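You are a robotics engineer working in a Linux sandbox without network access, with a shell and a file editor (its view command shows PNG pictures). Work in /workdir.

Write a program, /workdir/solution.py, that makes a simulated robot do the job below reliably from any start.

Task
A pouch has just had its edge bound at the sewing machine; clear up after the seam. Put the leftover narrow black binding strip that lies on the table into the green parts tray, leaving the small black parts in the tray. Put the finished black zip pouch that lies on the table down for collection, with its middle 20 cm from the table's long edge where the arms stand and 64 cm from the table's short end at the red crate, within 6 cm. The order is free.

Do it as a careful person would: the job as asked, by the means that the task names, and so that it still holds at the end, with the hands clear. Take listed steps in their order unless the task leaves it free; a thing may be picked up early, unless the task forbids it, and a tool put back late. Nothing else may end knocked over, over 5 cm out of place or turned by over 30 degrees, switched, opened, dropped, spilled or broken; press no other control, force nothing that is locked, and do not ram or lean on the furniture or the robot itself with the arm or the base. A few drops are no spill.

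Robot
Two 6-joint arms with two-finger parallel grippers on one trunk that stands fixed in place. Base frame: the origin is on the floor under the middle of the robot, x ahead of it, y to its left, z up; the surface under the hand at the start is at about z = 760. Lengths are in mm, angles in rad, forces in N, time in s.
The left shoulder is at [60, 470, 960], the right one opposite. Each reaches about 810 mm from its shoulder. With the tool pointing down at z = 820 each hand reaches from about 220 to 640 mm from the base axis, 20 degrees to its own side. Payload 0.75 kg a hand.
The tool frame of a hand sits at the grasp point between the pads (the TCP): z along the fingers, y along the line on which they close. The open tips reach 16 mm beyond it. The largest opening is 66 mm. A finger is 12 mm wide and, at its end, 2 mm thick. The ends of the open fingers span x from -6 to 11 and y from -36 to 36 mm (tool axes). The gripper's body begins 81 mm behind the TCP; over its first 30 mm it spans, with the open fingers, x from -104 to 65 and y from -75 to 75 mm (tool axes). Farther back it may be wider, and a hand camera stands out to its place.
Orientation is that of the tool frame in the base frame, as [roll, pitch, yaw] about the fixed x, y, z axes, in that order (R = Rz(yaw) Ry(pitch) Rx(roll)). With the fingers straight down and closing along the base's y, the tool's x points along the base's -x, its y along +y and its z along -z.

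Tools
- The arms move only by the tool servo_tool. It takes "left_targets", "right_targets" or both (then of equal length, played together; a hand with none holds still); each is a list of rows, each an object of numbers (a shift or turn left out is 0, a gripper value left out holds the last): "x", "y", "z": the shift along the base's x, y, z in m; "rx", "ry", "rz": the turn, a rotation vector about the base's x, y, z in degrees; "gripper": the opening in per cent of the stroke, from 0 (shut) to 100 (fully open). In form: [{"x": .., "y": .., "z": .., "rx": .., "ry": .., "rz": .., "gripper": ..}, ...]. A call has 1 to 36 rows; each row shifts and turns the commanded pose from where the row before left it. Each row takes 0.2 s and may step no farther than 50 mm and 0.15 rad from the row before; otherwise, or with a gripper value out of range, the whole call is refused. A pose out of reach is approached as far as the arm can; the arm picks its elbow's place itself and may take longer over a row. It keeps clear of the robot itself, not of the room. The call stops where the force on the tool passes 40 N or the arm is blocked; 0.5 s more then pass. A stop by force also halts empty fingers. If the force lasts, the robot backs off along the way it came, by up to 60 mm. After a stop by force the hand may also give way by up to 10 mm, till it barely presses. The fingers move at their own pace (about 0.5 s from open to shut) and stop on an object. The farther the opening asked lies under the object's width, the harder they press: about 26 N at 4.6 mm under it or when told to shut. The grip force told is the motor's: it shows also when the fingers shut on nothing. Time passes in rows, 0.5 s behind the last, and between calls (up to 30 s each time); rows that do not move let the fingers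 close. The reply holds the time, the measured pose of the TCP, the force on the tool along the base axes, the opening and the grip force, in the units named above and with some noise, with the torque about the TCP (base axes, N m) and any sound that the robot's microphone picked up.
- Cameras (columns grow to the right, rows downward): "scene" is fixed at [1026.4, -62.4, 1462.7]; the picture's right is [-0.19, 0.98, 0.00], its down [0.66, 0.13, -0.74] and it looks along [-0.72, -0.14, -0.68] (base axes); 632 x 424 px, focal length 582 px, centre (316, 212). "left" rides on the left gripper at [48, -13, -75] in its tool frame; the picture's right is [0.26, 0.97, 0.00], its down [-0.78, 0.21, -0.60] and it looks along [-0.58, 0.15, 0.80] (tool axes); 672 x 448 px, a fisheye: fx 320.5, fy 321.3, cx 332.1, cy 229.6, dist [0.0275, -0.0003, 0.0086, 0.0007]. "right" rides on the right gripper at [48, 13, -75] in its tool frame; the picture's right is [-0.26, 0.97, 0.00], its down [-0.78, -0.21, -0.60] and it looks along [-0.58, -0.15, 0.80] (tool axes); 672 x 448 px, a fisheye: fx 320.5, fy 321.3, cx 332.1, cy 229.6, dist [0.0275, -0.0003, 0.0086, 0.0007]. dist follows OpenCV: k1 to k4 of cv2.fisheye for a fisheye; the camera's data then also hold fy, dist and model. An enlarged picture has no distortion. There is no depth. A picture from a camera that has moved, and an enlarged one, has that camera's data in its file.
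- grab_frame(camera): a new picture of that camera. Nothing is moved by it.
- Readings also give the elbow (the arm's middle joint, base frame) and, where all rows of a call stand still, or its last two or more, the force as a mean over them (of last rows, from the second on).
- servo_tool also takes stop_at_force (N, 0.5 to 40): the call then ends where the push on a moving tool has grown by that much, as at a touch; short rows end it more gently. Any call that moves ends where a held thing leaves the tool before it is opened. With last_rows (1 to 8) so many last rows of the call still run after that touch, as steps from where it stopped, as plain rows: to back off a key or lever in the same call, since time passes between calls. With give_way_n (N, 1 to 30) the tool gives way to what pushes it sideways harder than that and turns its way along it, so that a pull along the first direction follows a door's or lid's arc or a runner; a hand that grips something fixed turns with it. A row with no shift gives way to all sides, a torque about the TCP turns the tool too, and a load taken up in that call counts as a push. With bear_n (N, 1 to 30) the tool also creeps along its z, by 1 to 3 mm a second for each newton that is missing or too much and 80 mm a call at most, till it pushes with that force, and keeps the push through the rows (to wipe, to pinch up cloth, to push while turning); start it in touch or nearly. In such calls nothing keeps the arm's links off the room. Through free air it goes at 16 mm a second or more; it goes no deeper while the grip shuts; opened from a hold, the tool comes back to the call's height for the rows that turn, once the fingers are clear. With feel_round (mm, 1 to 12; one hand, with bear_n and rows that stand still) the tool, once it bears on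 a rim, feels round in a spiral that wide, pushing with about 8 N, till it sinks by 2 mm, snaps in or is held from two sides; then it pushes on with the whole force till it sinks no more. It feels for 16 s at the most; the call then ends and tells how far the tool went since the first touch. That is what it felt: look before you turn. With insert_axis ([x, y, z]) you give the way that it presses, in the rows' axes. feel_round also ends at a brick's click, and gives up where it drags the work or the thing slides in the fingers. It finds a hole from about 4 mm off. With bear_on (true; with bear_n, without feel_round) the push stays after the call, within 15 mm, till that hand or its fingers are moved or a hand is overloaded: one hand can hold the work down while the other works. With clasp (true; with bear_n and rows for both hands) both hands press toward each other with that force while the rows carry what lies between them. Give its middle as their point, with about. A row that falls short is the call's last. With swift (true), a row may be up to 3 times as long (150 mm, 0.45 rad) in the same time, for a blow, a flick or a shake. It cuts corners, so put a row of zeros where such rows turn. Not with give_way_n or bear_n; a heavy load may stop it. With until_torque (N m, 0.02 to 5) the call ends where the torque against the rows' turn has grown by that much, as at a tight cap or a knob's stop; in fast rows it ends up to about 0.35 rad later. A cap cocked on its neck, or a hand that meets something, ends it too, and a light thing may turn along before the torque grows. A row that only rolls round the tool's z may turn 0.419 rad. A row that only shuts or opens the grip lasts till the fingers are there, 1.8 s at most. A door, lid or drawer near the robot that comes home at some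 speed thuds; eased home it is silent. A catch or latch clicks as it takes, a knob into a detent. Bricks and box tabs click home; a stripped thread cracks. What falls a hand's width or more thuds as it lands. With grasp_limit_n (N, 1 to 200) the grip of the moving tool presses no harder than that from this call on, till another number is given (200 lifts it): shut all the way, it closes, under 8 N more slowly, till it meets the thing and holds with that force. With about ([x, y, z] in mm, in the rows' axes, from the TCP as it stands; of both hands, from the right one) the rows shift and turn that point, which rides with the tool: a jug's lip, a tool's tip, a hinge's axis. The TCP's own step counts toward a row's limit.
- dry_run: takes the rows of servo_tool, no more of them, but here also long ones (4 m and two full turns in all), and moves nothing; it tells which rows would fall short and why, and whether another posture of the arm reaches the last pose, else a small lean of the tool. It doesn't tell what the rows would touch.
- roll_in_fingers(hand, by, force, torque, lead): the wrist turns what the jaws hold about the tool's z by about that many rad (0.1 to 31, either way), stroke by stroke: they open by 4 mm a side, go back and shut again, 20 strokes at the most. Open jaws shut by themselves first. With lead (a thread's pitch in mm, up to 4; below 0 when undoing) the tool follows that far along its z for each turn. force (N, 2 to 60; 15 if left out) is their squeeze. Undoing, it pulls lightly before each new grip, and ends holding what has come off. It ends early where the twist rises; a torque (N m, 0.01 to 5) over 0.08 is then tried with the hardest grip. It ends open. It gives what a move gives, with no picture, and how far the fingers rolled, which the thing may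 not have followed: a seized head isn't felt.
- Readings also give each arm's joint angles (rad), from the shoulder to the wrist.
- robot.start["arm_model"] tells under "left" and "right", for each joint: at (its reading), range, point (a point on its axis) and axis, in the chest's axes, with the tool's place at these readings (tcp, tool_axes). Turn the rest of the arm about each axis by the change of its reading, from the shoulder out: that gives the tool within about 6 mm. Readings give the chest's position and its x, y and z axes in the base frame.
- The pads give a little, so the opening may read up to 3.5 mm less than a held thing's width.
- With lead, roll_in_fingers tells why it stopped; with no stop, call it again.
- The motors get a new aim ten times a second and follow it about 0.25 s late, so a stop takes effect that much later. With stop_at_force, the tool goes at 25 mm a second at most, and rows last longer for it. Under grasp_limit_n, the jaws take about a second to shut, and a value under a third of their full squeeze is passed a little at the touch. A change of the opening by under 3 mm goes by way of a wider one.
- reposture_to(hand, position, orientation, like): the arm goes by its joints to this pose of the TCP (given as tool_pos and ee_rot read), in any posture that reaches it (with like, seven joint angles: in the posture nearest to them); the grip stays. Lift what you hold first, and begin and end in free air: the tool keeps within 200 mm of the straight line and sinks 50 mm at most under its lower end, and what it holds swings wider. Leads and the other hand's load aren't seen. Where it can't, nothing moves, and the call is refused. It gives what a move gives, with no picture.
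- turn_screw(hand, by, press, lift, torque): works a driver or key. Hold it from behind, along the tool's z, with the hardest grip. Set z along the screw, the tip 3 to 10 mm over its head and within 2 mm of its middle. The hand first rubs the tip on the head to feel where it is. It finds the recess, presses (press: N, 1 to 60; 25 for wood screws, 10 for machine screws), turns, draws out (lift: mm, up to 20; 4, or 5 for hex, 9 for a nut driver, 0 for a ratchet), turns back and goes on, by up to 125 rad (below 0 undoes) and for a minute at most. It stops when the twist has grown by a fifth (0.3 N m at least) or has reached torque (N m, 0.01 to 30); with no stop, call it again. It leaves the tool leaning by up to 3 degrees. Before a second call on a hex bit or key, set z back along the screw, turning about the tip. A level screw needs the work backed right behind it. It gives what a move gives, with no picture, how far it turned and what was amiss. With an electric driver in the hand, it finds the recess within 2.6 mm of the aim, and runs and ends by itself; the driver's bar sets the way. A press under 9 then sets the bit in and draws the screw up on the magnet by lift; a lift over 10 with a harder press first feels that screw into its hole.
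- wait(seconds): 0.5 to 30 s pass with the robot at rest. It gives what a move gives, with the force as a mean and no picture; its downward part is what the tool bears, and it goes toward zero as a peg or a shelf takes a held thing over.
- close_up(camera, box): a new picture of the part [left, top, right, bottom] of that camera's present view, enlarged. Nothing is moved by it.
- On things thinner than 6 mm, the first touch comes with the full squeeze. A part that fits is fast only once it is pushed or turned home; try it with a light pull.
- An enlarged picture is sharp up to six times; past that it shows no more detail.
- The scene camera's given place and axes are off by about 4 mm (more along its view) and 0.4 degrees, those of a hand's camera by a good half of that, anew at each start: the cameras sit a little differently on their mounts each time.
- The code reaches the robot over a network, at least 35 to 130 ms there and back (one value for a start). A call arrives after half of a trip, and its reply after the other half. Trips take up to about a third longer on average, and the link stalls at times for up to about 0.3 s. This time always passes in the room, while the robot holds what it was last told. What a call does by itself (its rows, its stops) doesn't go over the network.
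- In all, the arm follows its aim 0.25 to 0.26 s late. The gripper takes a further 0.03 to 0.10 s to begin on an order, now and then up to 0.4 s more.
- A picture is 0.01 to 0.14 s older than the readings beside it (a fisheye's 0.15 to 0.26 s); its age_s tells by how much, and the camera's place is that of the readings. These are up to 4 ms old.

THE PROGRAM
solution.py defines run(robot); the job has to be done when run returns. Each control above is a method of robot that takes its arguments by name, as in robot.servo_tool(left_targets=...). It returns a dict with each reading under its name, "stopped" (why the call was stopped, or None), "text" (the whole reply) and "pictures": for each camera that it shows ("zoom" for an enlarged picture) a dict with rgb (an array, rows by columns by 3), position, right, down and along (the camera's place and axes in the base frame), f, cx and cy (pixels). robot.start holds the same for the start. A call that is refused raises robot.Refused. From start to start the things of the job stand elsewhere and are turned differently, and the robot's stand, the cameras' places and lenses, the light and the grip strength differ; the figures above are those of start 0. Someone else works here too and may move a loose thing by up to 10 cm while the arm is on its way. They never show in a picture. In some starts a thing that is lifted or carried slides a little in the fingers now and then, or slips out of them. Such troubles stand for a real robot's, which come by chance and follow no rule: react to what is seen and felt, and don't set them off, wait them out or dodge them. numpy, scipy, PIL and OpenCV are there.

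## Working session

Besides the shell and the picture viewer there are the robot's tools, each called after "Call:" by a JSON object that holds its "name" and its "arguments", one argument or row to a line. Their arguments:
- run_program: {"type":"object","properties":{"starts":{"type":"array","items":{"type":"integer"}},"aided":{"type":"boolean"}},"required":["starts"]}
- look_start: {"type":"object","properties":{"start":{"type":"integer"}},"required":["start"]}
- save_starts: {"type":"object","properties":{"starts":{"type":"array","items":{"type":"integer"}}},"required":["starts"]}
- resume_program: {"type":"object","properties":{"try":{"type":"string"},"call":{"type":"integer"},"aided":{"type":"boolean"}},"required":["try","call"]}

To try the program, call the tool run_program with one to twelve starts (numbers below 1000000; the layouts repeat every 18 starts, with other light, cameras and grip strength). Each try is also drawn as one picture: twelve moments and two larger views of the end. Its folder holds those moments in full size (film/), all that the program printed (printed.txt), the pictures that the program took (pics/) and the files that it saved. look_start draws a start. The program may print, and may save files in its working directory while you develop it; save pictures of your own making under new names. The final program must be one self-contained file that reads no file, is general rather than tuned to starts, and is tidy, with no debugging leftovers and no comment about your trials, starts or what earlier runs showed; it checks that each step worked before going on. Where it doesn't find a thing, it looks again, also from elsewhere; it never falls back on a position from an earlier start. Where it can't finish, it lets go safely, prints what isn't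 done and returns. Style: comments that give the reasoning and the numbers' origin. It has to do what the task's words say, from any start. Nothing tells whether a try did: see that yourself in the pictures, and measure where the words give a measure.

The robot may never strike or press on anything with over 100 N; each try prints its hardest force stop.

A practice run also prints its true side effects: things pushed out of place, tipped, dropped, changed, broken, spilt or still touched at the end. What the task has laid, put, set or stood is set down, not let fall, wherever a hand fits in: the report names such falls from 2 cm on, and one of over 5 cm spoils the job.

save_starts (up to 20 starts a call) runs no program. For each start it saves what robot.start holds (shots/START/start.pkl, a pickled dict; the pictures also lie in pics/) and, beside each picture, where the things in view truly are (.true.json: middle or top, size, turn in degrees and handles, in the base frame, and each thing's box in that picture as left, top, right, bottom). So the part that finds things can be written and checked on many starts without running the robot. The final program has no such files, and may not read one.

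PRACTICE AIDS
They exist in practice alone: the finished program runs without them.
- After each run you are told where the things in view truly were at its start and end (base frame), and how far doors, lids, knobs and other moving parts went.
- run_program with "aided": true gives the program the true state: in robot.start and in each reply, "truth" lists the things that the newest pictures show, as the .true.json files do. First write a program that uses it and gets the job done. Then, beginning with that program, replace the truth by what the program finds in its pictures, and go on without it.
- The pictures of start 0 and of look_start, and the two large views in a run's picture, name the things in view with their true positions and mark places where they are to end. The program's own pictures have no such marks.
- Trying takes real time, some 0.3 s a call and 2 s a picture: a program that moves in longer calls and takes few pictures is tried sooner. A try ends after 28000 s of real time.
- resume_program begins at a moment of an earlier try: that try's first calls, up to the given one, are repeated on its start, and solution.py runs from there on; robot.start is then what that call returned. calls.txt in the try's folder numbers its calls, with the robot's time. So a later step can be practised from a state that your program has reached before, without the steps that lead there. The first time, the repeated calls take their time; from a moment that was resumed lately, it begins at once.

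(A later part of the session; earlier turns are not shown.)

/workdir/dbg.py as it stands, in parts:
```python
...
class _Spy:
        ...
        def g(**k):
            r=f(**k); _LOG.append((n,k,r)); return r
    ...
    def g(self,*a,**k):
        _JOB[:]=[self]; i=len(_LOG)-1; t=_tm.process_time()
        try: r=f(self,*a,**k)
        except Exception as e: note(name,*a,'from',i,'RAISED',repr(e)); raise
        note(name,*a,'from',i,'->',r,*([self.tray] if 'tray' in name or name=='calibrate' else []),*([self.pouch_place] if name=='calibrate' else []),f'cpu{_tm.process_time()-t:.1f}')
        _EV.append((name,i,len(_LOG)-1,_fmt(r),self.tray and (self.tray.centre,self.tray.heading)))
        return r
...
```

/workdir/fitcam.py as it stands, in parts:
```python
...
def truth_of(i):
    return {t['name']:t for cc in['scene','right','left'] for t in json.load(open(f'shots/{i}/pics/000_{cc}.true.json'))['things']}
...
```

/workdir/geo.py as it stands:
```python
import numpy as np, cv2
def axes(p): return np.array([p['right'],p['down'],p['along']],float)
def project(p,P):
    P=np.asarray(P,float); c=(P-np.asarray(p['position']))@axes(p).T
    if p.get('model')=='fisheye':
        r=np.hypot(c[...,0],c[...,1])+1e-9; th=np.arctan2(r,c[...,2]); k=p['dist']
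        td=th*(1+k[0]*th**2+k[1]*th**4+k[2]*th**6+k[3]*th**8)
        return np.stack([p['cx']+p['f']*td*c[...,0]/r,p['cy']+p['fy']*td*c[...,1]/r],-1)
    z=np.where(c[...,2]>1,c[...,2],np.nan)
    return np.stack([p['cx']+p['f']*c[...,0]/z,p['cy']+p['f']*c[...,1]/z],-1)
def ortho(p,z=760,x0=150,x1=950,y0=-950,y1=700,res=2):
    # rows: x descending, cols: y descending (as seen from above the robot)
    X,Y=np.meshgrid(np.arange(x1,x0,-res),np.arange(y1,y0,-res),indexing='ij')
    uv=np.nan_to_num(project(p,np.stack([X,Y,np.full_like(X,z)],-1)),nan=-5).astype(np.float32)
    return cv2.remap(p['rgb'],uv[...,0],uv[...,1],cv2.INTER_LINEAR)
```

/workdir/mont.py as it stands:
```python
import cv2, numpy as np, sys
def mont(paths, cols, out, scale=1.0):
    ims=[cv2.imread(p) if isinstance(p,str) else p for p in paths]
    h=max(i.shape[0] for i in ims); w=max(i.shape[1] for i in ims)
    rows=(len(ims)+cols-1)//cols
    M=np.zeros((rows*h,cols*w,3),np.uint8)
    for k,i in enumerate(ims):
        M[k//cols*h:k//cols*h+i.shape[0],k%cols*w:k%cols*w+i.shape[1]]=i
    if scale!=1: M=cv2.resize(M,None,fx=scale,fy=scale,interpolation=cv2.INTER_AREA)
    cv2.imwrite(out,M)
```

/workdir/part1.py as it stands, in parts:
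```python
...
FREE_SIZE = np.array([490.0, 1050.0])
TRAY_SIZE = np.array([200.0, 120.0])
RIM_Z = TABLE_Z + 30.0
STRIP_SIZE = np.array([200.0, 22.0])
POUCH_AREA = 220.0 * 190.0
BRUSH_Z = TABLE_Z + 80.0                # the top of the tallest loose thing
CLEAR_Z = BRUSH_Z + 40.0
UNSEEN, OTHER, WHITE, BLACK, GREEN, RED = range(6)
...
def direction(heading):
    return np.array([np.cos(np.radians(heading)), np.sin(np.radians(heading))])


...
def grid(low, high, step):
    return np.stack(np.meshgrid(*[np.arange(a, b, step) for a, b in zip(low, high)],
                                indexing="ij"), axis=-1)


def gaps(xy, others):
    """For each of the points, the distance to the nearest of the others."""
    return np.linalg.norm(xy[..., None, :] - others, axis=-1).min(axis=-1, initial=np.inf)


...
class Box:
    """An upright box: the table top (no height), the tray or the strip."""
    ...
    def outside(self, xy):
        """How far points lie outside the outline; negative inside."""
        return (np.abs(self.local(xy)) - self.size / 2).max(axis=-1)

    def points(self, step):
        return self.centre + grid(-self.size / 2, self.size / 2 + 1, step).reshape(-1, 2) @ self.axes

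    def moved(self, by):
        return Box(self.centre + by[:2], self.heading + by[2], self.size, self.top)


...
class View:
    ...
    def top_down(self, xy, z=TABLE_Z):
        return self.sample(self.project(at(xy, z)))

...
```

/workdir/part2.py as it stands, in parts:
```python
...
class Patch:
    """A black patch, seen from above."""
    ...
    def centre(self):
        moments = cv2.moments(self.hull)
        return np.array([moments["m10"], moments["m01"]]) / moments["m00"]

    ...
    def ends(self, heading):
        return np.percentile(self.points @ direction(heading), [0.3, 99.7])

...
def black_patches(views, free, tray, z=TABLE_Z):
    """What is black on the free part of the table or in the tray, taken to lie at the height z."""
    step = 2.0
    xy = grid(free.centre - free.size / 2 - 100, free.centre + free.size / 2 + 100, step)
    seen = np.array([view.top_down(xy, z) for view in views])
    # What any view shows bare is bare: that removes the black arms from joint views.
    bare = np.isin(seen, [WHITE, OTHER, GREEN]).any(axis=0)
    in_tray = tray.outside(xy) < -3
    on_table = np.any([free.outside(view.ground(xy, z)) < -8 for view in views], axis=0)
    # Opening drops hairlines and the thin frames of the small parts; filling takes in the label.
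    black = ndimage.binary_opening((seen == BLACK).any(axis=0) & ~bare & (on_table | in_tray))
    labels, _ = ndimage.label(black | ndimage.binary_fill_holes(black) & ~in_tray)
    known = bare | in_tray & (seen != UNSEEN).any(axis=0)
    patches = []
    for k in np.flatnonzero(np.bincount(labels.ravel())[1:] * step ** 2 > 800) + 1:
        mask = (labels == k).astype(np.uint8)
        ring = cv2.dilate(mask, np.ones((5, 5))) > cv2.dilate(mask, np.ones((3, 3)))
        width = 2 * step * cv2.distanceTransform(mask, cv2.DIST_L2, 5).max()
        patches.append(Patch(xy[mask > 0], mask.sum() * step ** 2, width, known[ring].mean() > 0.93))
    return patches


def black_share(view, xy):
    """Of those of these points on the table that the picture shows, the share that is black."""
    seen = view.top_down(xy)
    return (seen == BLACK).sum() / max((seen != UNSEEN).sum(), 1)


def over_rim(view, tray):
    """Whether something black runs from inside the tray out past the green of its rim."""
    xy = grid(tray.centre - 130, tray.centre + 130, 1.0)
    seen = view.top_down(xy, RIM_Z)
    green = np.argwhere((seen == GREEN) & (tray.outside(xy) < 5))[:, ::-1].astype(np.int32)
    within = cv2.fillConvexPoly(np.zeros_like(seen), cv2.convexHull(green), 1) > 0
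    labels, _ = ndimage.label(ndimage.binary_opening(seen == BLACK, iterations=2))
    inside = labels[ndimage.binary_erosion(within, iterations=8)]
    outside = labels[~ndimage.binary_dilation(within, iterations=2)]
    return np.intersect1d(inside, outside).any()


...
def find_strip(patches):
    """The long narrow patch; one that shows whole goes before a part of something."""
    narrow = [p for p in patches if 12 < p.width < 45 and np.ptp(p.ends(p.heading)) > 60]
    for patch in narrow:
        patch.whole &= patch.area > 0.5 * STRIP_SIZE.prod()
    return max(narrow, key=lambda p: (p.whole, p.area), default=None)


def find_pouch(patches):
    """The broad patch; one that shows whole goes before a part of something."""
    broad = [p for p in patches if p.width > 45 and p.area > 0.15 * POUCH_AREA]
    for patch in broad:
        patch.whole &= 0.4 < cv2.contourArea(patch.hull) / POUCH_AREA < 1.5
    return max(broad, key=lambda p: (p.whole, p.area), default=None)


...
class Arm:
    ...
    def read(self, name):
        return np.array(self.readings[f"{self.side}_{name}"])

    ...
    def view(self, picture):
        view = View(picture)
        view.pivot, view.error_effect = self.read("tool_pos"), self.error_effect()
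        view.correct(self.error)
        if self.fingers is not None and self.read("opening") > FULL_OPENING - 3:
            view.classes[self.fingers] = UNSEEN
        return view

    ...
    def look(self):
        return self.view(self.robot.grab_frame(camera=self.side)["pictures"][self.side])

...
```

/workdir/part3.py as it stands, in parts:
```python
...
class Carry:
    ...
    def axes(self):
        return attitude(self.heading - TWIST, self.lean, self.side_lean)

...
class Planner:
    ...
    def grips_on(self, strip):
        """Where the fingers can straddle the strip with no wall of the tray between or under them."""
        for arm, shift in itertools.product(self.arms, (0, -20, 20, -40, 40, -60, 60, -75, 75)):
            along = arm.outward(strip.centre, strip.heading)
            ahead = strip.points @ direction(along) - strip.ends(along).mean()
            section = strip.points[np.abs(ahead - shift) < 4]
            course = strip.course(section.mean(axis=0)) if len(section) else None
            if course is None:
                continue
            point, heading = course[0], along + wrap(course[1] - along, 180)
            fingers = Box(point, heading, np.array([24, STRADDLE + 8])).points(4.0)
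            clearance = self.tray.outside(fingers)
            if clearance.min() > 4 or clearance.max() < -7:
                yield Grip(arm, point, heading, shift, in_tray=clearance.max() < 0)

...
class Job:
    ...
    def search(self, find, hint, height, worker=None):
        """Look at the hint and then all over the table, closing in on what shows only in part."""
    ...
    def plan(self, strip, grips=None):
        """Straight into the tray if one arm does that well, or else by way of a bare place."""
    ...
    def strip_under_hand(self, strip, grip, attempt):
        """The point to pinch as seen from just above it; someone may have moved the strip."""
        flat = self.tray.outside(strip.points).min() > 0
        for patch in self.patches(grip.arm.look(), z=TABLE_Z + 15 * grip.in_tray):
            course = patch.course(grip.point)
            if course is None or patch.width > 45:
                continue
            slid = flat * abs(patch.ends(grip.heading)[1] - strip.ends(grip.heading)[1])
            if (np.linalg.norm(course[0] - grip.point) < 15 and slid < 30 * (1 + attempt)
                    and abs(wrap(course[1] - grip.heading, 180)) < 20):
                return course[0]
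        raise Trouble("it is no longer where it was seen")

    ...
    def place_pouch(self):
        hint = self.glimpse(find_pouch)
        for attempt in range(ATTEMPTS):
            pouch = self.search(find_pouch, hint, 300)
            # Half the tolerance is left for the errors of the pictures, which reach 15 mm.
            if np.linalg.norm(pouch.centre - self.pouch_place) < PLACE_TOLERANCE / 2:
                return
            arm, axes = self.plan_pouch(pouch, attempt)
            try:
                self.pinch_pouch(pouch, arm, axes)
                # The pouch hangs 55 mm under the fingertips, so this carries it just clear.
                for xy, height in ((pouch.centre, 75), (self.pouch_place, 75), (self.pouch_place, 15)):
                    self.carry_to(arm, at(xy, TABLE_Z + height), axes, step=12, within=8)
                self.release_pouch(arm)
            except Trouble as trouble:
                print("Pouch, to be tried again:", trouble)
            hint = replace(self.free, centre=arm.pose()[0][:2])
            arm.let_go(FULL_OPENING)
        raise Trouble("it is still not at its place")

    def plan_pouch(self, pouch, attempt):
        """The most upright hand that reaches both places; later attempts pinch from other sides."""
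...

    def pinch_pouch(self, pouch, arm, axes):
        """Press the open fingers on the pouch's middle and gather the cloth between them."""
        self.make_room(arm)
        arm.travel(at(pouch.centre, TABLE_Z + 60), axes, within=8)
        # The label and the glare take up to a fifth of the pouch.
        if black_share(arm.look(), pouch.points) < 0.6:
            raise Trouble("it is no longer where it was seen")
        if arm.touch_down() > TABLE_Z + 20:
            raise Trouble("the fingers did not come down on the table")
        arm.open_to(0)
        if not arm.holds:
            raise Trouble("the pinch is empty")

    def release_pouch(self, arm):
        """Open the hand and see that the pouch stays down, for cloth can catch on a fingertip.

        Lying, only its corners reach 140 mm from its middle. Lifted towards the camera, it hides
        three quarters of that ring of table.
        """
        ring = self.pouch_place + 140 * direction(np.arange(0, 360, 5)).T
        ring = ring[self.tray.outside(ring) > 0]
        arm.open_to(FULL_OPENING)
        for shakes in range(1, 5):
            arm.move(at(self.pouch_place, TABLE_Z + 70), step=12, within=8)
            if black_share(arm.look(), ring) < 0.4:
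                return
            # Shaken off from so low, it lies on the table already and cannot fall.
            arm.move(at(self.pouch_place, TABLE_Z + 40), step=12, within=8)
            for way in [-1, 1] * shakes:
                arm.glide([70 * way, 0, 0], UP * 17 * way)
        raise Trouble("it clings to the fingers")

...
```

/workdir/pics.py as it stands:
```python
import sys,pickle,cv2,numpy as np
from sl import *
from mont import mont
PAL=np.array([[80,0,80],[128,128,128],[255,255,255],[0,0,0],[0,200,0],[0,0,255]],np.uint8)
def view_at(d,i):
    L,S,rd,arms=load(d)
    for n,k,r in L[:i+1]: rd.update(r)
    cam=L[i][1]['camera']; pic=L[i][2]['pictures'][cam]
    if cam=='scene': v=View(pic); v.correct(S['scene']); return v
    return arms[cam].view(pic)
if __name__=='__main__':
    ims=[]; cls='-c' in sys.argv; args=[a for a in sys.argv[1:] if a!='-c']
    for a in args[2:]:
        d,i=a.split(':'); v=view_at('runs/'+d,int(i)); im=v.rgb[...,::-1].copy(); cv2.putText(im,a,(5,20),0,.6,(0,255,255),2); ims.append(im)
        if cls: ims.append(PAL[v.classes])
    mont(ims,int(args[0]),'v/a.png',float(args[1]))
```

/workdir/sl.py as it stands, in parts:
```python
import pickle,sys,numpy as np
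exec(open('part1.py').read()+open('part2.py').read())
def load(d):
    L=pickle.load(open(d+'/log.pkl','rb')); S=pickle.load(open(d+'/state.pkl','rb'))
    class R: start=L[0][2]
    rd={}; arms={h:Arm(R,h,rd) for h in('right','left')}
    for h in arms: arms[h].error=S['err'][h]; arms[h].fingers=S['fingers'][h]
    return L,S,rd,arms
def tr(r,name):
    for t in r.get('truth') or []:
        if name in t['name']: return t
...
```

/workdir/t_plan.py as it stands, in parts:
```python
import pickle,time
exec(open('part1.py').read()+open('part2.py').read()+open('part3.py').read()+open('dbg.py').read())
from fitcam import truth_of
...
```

View /workdir/v/a.png

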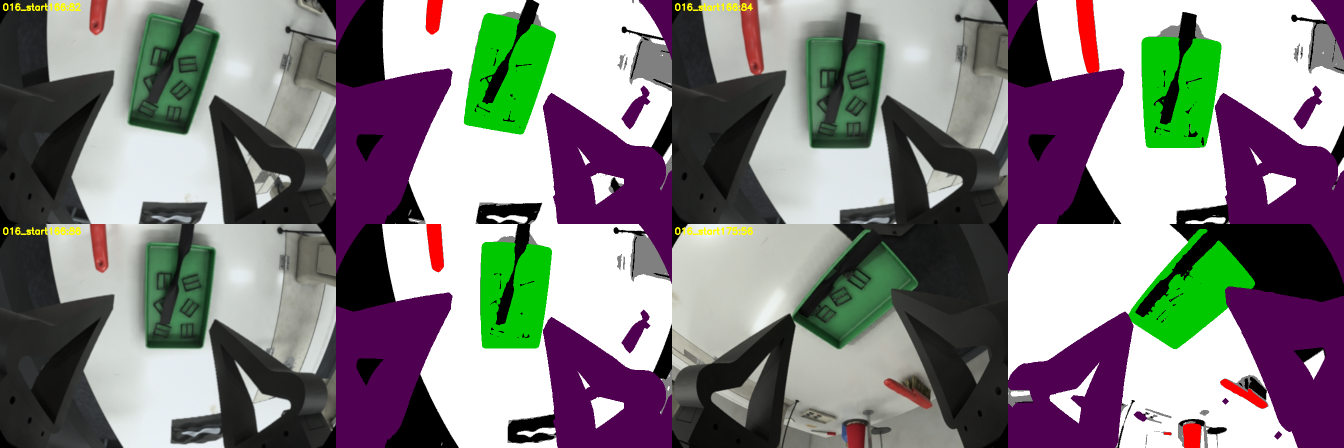

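```bash
cd /workdir && python - <<'EOF'
s=open('part2.py').read()
s=s.replace("* step ** 2 > 800) + 1:","* step ** 2 > 300) + 1:")
s=s.replace('''known[ring].mean() > 0.93))
    return patches
''','''known[ring].mean() > 0.93))
    return [patch for patch in join_creased(patches) if patch.area > 800]


def join_creased(patches):
    """A crease of the strip stands on edge and hardly shows: narrow patches that nearly meet are one."""
    joined = []
    for patch in patches:
        for other in joined:
            if max(patch.width, other.width) < BROAD and gaps(patch.points, other.points).min() < 40:
                other.points = np.vstack([other.points, patch.points])
                other.area += patch.area
                other.width = max(patch.width, other.width)
                other.whole &= patch.whole
                break
        else:
            joined.append(patch)
    return joined
''')
s=s.replace("12 < p.width < 45","12 < p.width < BROAD").replace("p.width > 45 and","p.width > BROAD and")
open('part2.py','w').write(s)
s=open('part1.py').read()
s=s.replace("POUCH_AREA = 220.0 * 190.0\n","BROAD = 2 * STRIP_SIZE[1]               # a black patch wider than this is not the strip\nPOUCH_AREA = 220.0 * 190.0\n")
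open('part1.py','w').write(s)
s=open('part3.py').read()
s=s.replace("patch.width > 45","patch.width > BROAD")
s=s.replace('''            ahead = strip.points @ direction(along) - strip.ends(along).mean()
            section = strip.points[np.abs(ahead - shift) < 4]
            course = strip.course(section.mean(axis=0)) if len(section) else None
''','''            short = strip.ends(along).mean() + shift - strip.points @ direction(along)
            section = (strip.points + np.outer(short, direction(along)))[np.argsort(abs(short))[:40]]
            course = strip.course(section.mean(axis=0))
''')
open('part3.py','w').write(s)
EOF
cat > t_join.py <<'EOF'
import glob,re
from sl import *
def views(d):
    L,S,rd,arms=load(d); V={}
    for i,(n,k,r) in enumerate(L):
        rd.update(r)
        if n=='grab_frame' and k['camera']!='scene': V[i]=(r['pictures'][k['camera']],arms[k['camera']],dict(rd))
    def get(i):
        pic,arm,r=V[i]; rd.clear(); rd.update(r); return arm.view(pic)
    def T(i,name):
        for n,k,r in L[i::-1]:
            t=tr(r,name)
            if t: return t
    return L,S,V,get,T
if __name__=='__main__':
  empty=[];full=[];errs=[];hov=[]
  for d in sorted(glob.glob('runs/01[456]_start*')):
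    L,S,V,get,T=views(d); free=Box(*S['free'],FREE_SIZE); pouch=None
    for name,a,i,res,(c,h) in S['ev']:
        tray=Box(c,h,TRAY_SIZE,RIM_Z)
        if name=='look_at_tray':
            v=get(i); area=sum(p.area for p in black_patches([v],free,tray,RIM_Z) if tray.outside(p.centre)<0 and np.ptp(p.ends(p.heading))>55)
            (full if tray.outside(np.array(T(i,'binding')['centre'][:2]))<0 else empty).append(int(area))
        if name=='search':
            ps=black_patches([get(i)],free,tray)
            if re.search(r'w\d\d,',res):
                p=find_strip(ps); e=ends(T(i,'binding')); m=(e[0]+e[1])[:2]/2; u=direction(p.heading); errs.append((d[-3:],i,int(p.ends(p.heading).mean()-m@u),int(np.ptp(p.ends(p.heading))),int(p.area),bool(p.whole)))
            else: pouch=find_pouch(ps)
        if name=='pinch_pouch':
            j=min(k for k in V if k>a); v=get(j); row=[]
            for sh in [np.zeros(2)]+[r*direction(t) for r in(35,60) for t in range(0,360,45)]:
                hull=pouch.hull+sh; c=pouch.centre+sh; g=grid(c-190,c+190,6.).reshape(-1,2); dist=np.array([cv2.pointPolygonTest(hull.astype(np.float32),(float(x),float(y)),True) for x,y in g])
                band=(abs(dist)>15)&(abs(dist)<35)&(free.outside(g)<0)&(tray.outside(g)>10); seen=v.top_down(g[band]); ok=seen!=UNSEEN
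                row.append((((seen==BLACK)!=(dist[band]>0))&ok).sum()/ok.sum())
            hov.append(row)
  print('empty',sorted(empty)); print('full',sorted(full)); print([e for e in errs if abs(e[2])>8 or not e[5] or abs(e[3]-200)>15]); print(len(errs))
  hov=np.array(hov); print('hover',np.sort(hov[:,0]).round(2),'\n35',np.median(hov[:,1:9],0).round(2),'\n60 min',hov[:,9:].min(0).round(2))
EOF
python t_join.py; python - <<'EOF'
from pics import *
d='runs/016_start166'; L,S,rd,arms=load(d); free=Box(*S['free'],FREE_SIZE); tray=Box(np.array([495.,151]),83.3,TRAY_SIZE,RIM_Z)
for i in(82,84,86,88): p=find_strip(black_patches([view_at(d,i)],free,tray)); print(i,p.centre.round(),p.area,round(p.width),p.whole)
EOF
```

```text
empty [0, 0, 0, 0, 0, 0, 0, 0, 0, 0, 0, 0, 0, 0, 0, 0, 0, 0, 0, 0, 0, 0, 0, 0, 0, 0, 0, 0, 0, 0, 0, 0, 0, 0, 0, 0, 0, 0, 0, 0, 0, 0, 0, 0]
full [2168, 2240, 2268, 2272, 2320, 2400, 2456, 2544, 2676, 2720, 2720, 2744, 2748, 2820, 2828, 2840, 2916, 2924, 2944, 2952, 3088, 3104, 3156, 3176, 3436, 3488, 3524, 3628]
[('130', 74, 7, 173, 2736, False), ('132', 56, 10, 213, 4068, True), ('132', 84, 9, 167, 2736, True), ('163', 40, 6, 166, 3212, True), ('163', 68, -9, 193, 3380, True), ('170', 52, 27, 232, 4416, True), ('170', 66, 15, 224, 4148, True)]
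46
hover [0.   0.   0.   0.   0.   0.   0.   0.   0.   0.   0.   0.01 0.01 0.01
 0.01 0.01 0.01 0.01 0.01 0.01 0.01 0.01 0.01 0.01 0.01] 
35 [0.23 0.21 0.25 0.25 0.23 0.32 0.29 0.2 ] 
60 min [0.25 0.39 0.33 0.5  0.19 0.52 0.33 0.34]
82 [498. 195.] 3436.0 26 False
84 [493. 190.] 3564.0 26 True
86 [496. 189.] 3344.0 26 False
88 [496. 195.] 3324.0 26 True
```

```bash
cd /workdir && python - <<'EOF'
s=open('part2.py').read()
s=s.replace('''def over_rim(view, tray):''','''def outline_match(view, patch, free):
    """Near 1 if the picture shows the patch's outline where it was; 0.5 if that is 35 mm off."""
    xy = free.points(6.0)
    xy, hull = xy[np.linalg.norm(xy - patch.centre, axis=1) < 200], patch.hull
    depth = np.array([cv2.pointPolygonTest(hull, point, True) for point in xy.tolist()])
    return black_share(view, xy[abs(depth - 25) < 10]) - black_share(view, xy[abs(depth + 25) < 10])


def over_rim(view, tray):''')
open('part2.py','w').write(s)
s=open('part3.py').read()
s=s.replace('''        # The label and the glare take up to a fifth of the pouch.
        if black_share(arm.look(), pouch.points) < 0.6:
''','''        # A pouch that has been handled may be crumpled, so later attempts ask for less.
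        if outline_match(arm.look(), pouch, self.free) < 0.75 - 0.1 * attempt:
''')
s=s.replace("self.pinch_pouch(pouch, arm, axes)","self.pinch_pouch(pouch, arm, axes, attempt)").replace("def pinch_pouch(self, pouch, arm, axes):","def pinch_pouch(self, pouch, arm, axes, attempt):")
s=s.replace("if black_share(arm.look(), ring) < 0.4:","if black_share(arm.look(), ring) < 0.5:")
open('part3.py','w').write(s)
EOF
cat > t_cover.py <<'EOF'
import pickle,time,sys
exec(open('part1.py').read()+open('part2.py').read()+open('part3.py').read())
from fitcam import truth_of
from multiprocessing import Pool
class R: pass
class V:
    def top_down(s,p): return np.where(p[:,1]>s.y,WHITE,BLACK)
def one(a):
    i,what,seed=a; rng=np.random.default_rng(seed*100+i)
    rb=R(); rb.start=pickle.load(open(f'shots/{i}/start.pkl','rb')); T=truth_of(i); j=Job(rb)
    s=np.array(T['binding strip at the needle']['centre'][:2]); t=T['green parts tray']; j.tray=Box(np.array(t['centre'][:2]),t['yaw'],TRAY_SIZE,RIM_Z)
    j.free=Box(s+[-3,-171],0,FREE_SIZE); v=V(); v.y=s[1]-225; j.overview=[v]; j.pouch_place=s+[-48,-81]
    b=T.get('hand brush',{}).get('centre',{2:[518,409],9:[382,424]}.get(i,[382,517])); j.brush=Box(np.array(b[:2]),90,np.array([290,50])).points(8.)
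    d=rng.uniform(40,100)*direction(rng.uniform(0,360)); rot=rng.uniform(-20,20); sb=Box(s,-3,STRIP_SIZE)
    if what=='pouch':
        p=Patch(Box(s+[72,-321]+d,0,np.array([220,190])).points(4.),0,0,True)
        try: arm,axes=j.plan_pouch(p,0); return what,i,d.round(),round(np.degrees(np.arccos(-axes[2,2])))
        except Trouble: return what,i,d.round(),None
    if what=='strip': sb=sb.moved(np.append(d,rot))
    else: j.tray=j.tray.moved(np.append(d,rot))
    if j.tray.outside(sb.points(4.)).min()<5 or j.tray.outside(j.brush).min()<0 or j.free.outside(j.tray.points(10.))[...].max()>60: return None
    try: c=j.plan(Patch(sb.points(2.),0,0,True)); return what,i,d.round(),(c.lean,c.grip.shift,(c.onward or c).lean)
    except Trouble: return what,i,d.round(),None
with Pool(8) as P: res=[r for r in P.map(one,[(i,w,k) for w in('strip','tray','pouch') for i in range(18) for k in range(6)]) if r]
for w in('strip','tray','pouch'):
    r=[x for x in res if x[0]==w]; print(w,len(r),'no plan',[(x[1],x[2].tolist()) for x in r if x[3] is None])
    if w!='pouch': print('  final lean>25',sum(x[3][2]>25 for x in r if x[3]),'first lean>30',sum(x[3][0]>30 for x in r if x[3]))
    else: print('  leans',np.bincount([x[3]//5 for x in r if x[3] is not None]))
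EOF
nproc; time python t_cover.py
```

```text
2
strip 87 no plan []
  final lean>25 1 first lean>30 4
tray 69 no plan []
  final lean>25 7 first lean>30 3
pouch 108 no plan []
  leans [75 15 10  3  4  1]
real	3m3.725s
user	5m54.333s
sys	0m1.116s
```

```bash
cd /workdir && ls && wc -l part1.py part2.py part3.py dbg.py faults.py && cat part1.py
```

```text
bias.py
dbg.py
exp1.py
exp3.py
exp_base.py
faults.py
fit2.pkl
fit2.py
fit3.py
fitcam.py
geo.py
mont.py
part1.py
part2.py
part2_old.py
part3.py
pics
pics.py
reach.py
runs
shots
showlog.py
sl.py
solution.py
start0
summ.py
t_cal.py
t_cls.py
t_clut.py
t_cover.py
t_join.py
t_moved.py
t_plan.py
t_rim.py
t_ring.py
v
  246 part1.py
  427 part2.py
  485 part3.py
   50 dbg.py
   44 faults.py
 1252 total
"""Clear up after the seam: the binding strip into the green tray, the pouch to its collection place.

The hands are read some degrees and millimetres wrong, so the program first surveys the table and
the tray with all cameras and works out each arm's error. After that, every step is: look, act,
check, and try again from a fresh look if the check fails. Lengths are in mm, angles in degrees.
"""
import functools
import itertools
from dataclasses import dataclass, replace

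import cv2
import numpy as np
from scipy import ndimage
from scipy.optimize import least_squares
from scipy.spatial.transform import Rotation

# From the task and the robot's description.
TABLE_Z = 760.0
POUCH_PLACE = np.array([200.0, 640.0])  # from the near long edge and from the end at the crate
PLACE_TOLERANCE = 60.0
TIP = 16.0                              # the fingertips lie this far beyond the TCP
FULL_OPENING = 66.0

# Sizes of the things, as measured in top-down views.
TABLE_SIZE = np.array([800.0, 1420.0])
# The free part of the table: the machine's bed begins 490 from the near edge, and the hands keep
# well off the thread cones, which stand from 1150 from the crate's end on.
FREE_SIZE = np.array([490.0, 1050.0])
TRAY_SIZE = np.array([200.0, 120.0])
RIM_Z = TABLE_Z + 30.0
STRIP_SIZE = np.array([200.0, 22.0])
BROAD = 2 * STRIP_SIZE[1]               # a black patch wider than this is not the strip
POUCH_AREA = 220.0 * 190.0
BRUSH_Z = TABLE_Z + 80.0                # the top of the tallest loose thing
CLEAR_Z = BRUSH_Z + 40.0

UNSEEN, OTHER, WHITE, BLACK, GREEN, RED = range(6)
UP = np.array([0.0, 0.0, 1.0])


class Trouble(Exception):
    """A step cannot be finished."""


def unit(v):
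    return v / np.linalg.norm(v, axis=-1, keepdims=True)


def direction(heading):
    return np.array([np.cos(np.radians(heading)), np.sin(np.radians(heading))])


def heading_of(v):
    return np.degrees(np.arctan2(v[1], v[0]))


def wrap(angle, period=360.0):
    return (angle + period / 2) % period - period / 2


def at(xy, z):
    xy = np.asarray(xy, float)
    return np.concatenate([xy, np.broadcast_to(z, xy.shape[:-1])[..., None]], axis=-1)


def turn(vector):
    return Rotation.from_rotvec(vector, degrees=True).as_matrix()


def grid(low, high, step):
    return np.stack(np.meshgrid(*[np.arange(a, b, step) for a, b in zip(low, high)],
                                indexing="ij"), axis=-1)


def gaps(xy, others):
    """For each of the points, the distance to the nearest of the others."""
    return np.linalg.norm(xy[..., None, :] - others, axis=-1).min(axis=-1, initial=np.inf)


@dataclass
class Box:
    """An upright box: the table top (no height), the tray or the strip."""
    centre: np.ndarray
    heading: float
    size: np.ndarray
    top: float = TABLE_Z

    @property
    def axes(self):
        return np.array([direction(self.heading), direction(self.heading + 90)])

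    def local(self, xy):
        return (xy - self.centre) @ self.axes.T

    def outside(self, xy):
        """How far points lie outside the outline; negative inside."""
        return (np.abs(self.local(xy)) - self.size / 2).max(axis=-1)

    def points(self, step):
        return self.centre + grid(-self.size / 2, self.size / 2 + 1, step).reshape(-1, 2) @ self.axes

    def moved(self, by):
        return Box(self.centre + by[:2], self.heading + by[2], self.size, self.top)


# ---------------------------------------------------------------------------------------------
# Pictures
# ---------------------------------------------------------------------------------------------

class View:
    """A picture, its camera's pose and a colour class for each pixel."""

    def __init__(self, picture):
        self.rgb = picture["rgb"]
        self.position = np.array(picture["position"], float)
        self.axes = np.array([picture[k] for k in ("right", "down", "along")], float)
        self.told = self.position, self.axes
        self.pivot, self.error_effect = self.position, np.eye(6)
        self.focal = np.array([picture["f"], picture.get("fy", picture["f"])])
        self.middle = np.array([picture["cx"], picture["cy"]])
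        self.fisheye = picture["dist"] if picture.get("model") == "fisheye" else None
        self.classes = self._classify()

    def correct(self, error):
        """Put the camera where it is if its mount, or the arm that carries it, has this error."""
        effect = self.error_effect @ error
        rotation = turn(effect[:3])
        self.position = self.pivot + rotation @ (self.told[0] - self.pivot) + effect[3:]
        self.axes = self.told[1] @ rotation.T

    def _distort(self, angle):
        return angle * (1 + sum(k * angle ** (2 * i + 2) for i, k in enumerate(self.fisheye)))

    def project(self, points):
        local = (points - self.position) @ self.axes.T
        radius = np.hypot(local[..., 0], local[..., 1]) + 1e-9
        angle = np.minimum(np.arctan2(radius, local[..., 2]), 1.5)
        scaled = np.tan(angle) if self.fisheye is None else self._distort(angle)
        return self.middle + self.focal * local[..., :2] * (scaled / radius)[..., None]

    def rays(self, pixels):
        """Unit rays in the camera's own axes."""
        flat = (pixels - self.middle) / self.focal
        radius = np.linalg.norm(flat, axis=-1) + 1e-9
        if self.fisheye is None:
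            angle = np.arctan(radius)
        else:
            angles = np.linspace(0, 1.5, 300)
            angle = np.interp(radius, self._distort(angles), angles)
        return at(flat * (np.sin(angle) / radius)[..., None], np.cos(angle))

    def hit(self, rays, z):
        """Where rays of this camera meet the level z; those that miss it end far away."""
        rays = rays @ self.axes
        length = (self.position[2] - z) / np.maximum(-rays[..., 2], 1e-3)
        return self.position[:2] + rays[..., :2] * length[..., None]

    def sample(self, pixels, image=None):
        image = self.classes if image is None else image
        column, row = np.moveaxis(np.round(pixels).astype(int), -1, 0)
        height, width = image.shape
        inside = (column >= 0) & (column < width) & (row >= 0) & (row < height)
        return np.where(inside, image[row.clip(0, height - 1), column.clip(0, width - 1)], UNSEEN)

    def top_down(self, xy, z=TABLE_Z):
        return self.sample(self.project(at(xy, z)))

    def ground(self, xy, z):
        """The places on the table's level that lie behind points at the height z."""
        return xy + (xy - self.position[:2]) * (z - TABLE_Z) / (self.position[2] - z)

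    def _classify(self):
        """Colours are taken relative to the white table, which cancels light and colour cast."""
        smooth = cv2.GaussianBlur(self.rgb.astype(np.float32), (0, 0), 0.7)
        rays = self.rays(np.dstack(np.meshgrid(*map(np.arange, smooth.shape[1::-1]))))
        ground = self.hit(rays, TABLE_Z)
        ahead = (np.abs(ground - [550, -100]) < [300, 650]).all(axis=-1)
        near = smooth[ahead] if ahead.sum() > 1000 else smooth.reshape(-1, 3)
        pale = near.min(axis=1)
        white = np.median(near[pale >= 0.6 * np.percentile(pale, 98)], axis=0)
        red, green, blue = np.moveaxis(smooth / np.maximum(white, 1), -1, 0)
        self.paleness = np.minimum(np.minimum(red, green), blue)
        # The table in shadow keeps over a third of its brightness, black cloth stays under that.
        # On the tray, green leads the other channels by 15 to 50 %, in shadow as in glare.
        classes = np.full(red.shape, OTHER, np.uint8)
        classes[self.paleness > 0.5] = WHITE
        classes[np.maximum(np.maximum(red, green), blue) < 0.36] = BLACK
        classes[green - np.maximum(red, blue) > 0.12 * green + 0.012] = GREEN
        classes[red - np.maximum(green, blue) > 0.4 * red + 0.05] = RED
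        if self.fisheye is not None:  # the lens's circle ends 63 degrees off its axis
            classes[rays[..., 2] < np.cos(np.radians(61))] = UNSEEN
        return classes

    def edges(self, dark_classes):
        """Edges between white and these classes: rays, and unit steps from them to the white side."""
        pale = cv2.GaussianBlur(self.paleness, (0, 0), 0.8)
        slope = np.dstack([cv2.Sobel(pale, -1, 1, 0), cv2.Sobel(pale, -1, 0, 1)])
        scaled = (slope * 1000).astype(np.int16)
        crest = cv2.Canny(scaled[..., 0].copy(), scaled[..., 1].copy(), 200, 350, L2gradient=True)
        pixels = np.argwhere(crest)[:, ::-1]
        across = unit(slope[pixels[:, 1], pixels[:, 0]])
        keep = (np.isin(self.sample(pixels + 3 * across), [WHITE, OTHER])
                & np.isin(self.sample(pixels - 3 * across), dark_classes))
        pixels, across = pixels[keep], across[keep]
        rays = self.rays(pixels)
        return rays, unit(np.cross(rays, self.rays(pixels + across[:, ::-1] * [1, -1])))


class Outline:
    """The edge pixels of one picture that may belong to a box's outline."""

    def __init__(self, view, white_inside):
        self.view, self.sign = view, -1 if white_inside else 1
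        self.rays, self.to_white = view.edges([BLACK, RED, OTHER] if white_inside else [GREEN])
        self.used = self.side = np.zeros(0, int)

    def _sides(self, box):
        """For each side: the height of its visible edge, and the plane through it and the camera."""
        outward = np.vstack([box.axes, -box.axes])
        middles = box.centre + outward * np.tile(box.size / 2, 2)[:, None]
        # A wall that faces the camera shows its foot as the outline, the others their rim.
        facing = ((self.view.position[:2] - middles) * outward).sum(axis=1) > 0
        heights = np.where(facing, TABLE_Z, box.top)
        along = np.cross(UP, at(outward, 0.0))
        planes = unit(np.cross(at(middles, heights) - self.view.position, along))
        return heights, self.sign * planes @ self.view.axes.T

    def match(self, box, gate):
        """Pick the pixels that run along a side, within gate degrees of it."""
        used, side = [], []
        for k, (z, plane) in enumerate(zip(*self._sides(box))):
            along = box.local(self.view.hit(self.rays, z))[:, 1 - k % 2]
            good = np.flatnonzero((np.abs(self.rays @ plane) < np.radians(gate))
                                  & (self.to_white @ plane > np.cos(np.radians(10 + gate)))
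                                  & (np.abs(along) < box.size[1 - k % 2] / 2 + 5 * gate - 10))
            good = good[np.argsort(along[good])][::5]
            used.append(good)
            side.append(np.full(len(good), k))
        self.used, self.side = np.concatenate(used), np.concatenate(side)

    def misfit(self, box):
        """Angles in degrees between the matched pixels and their sides."""
        return np.degrees((self.rays[self.used] * self._sides(box)[1][self.side]).sum(axis=1))

    def support(self):
        return np.bincount(self.side, minlength=4)
```

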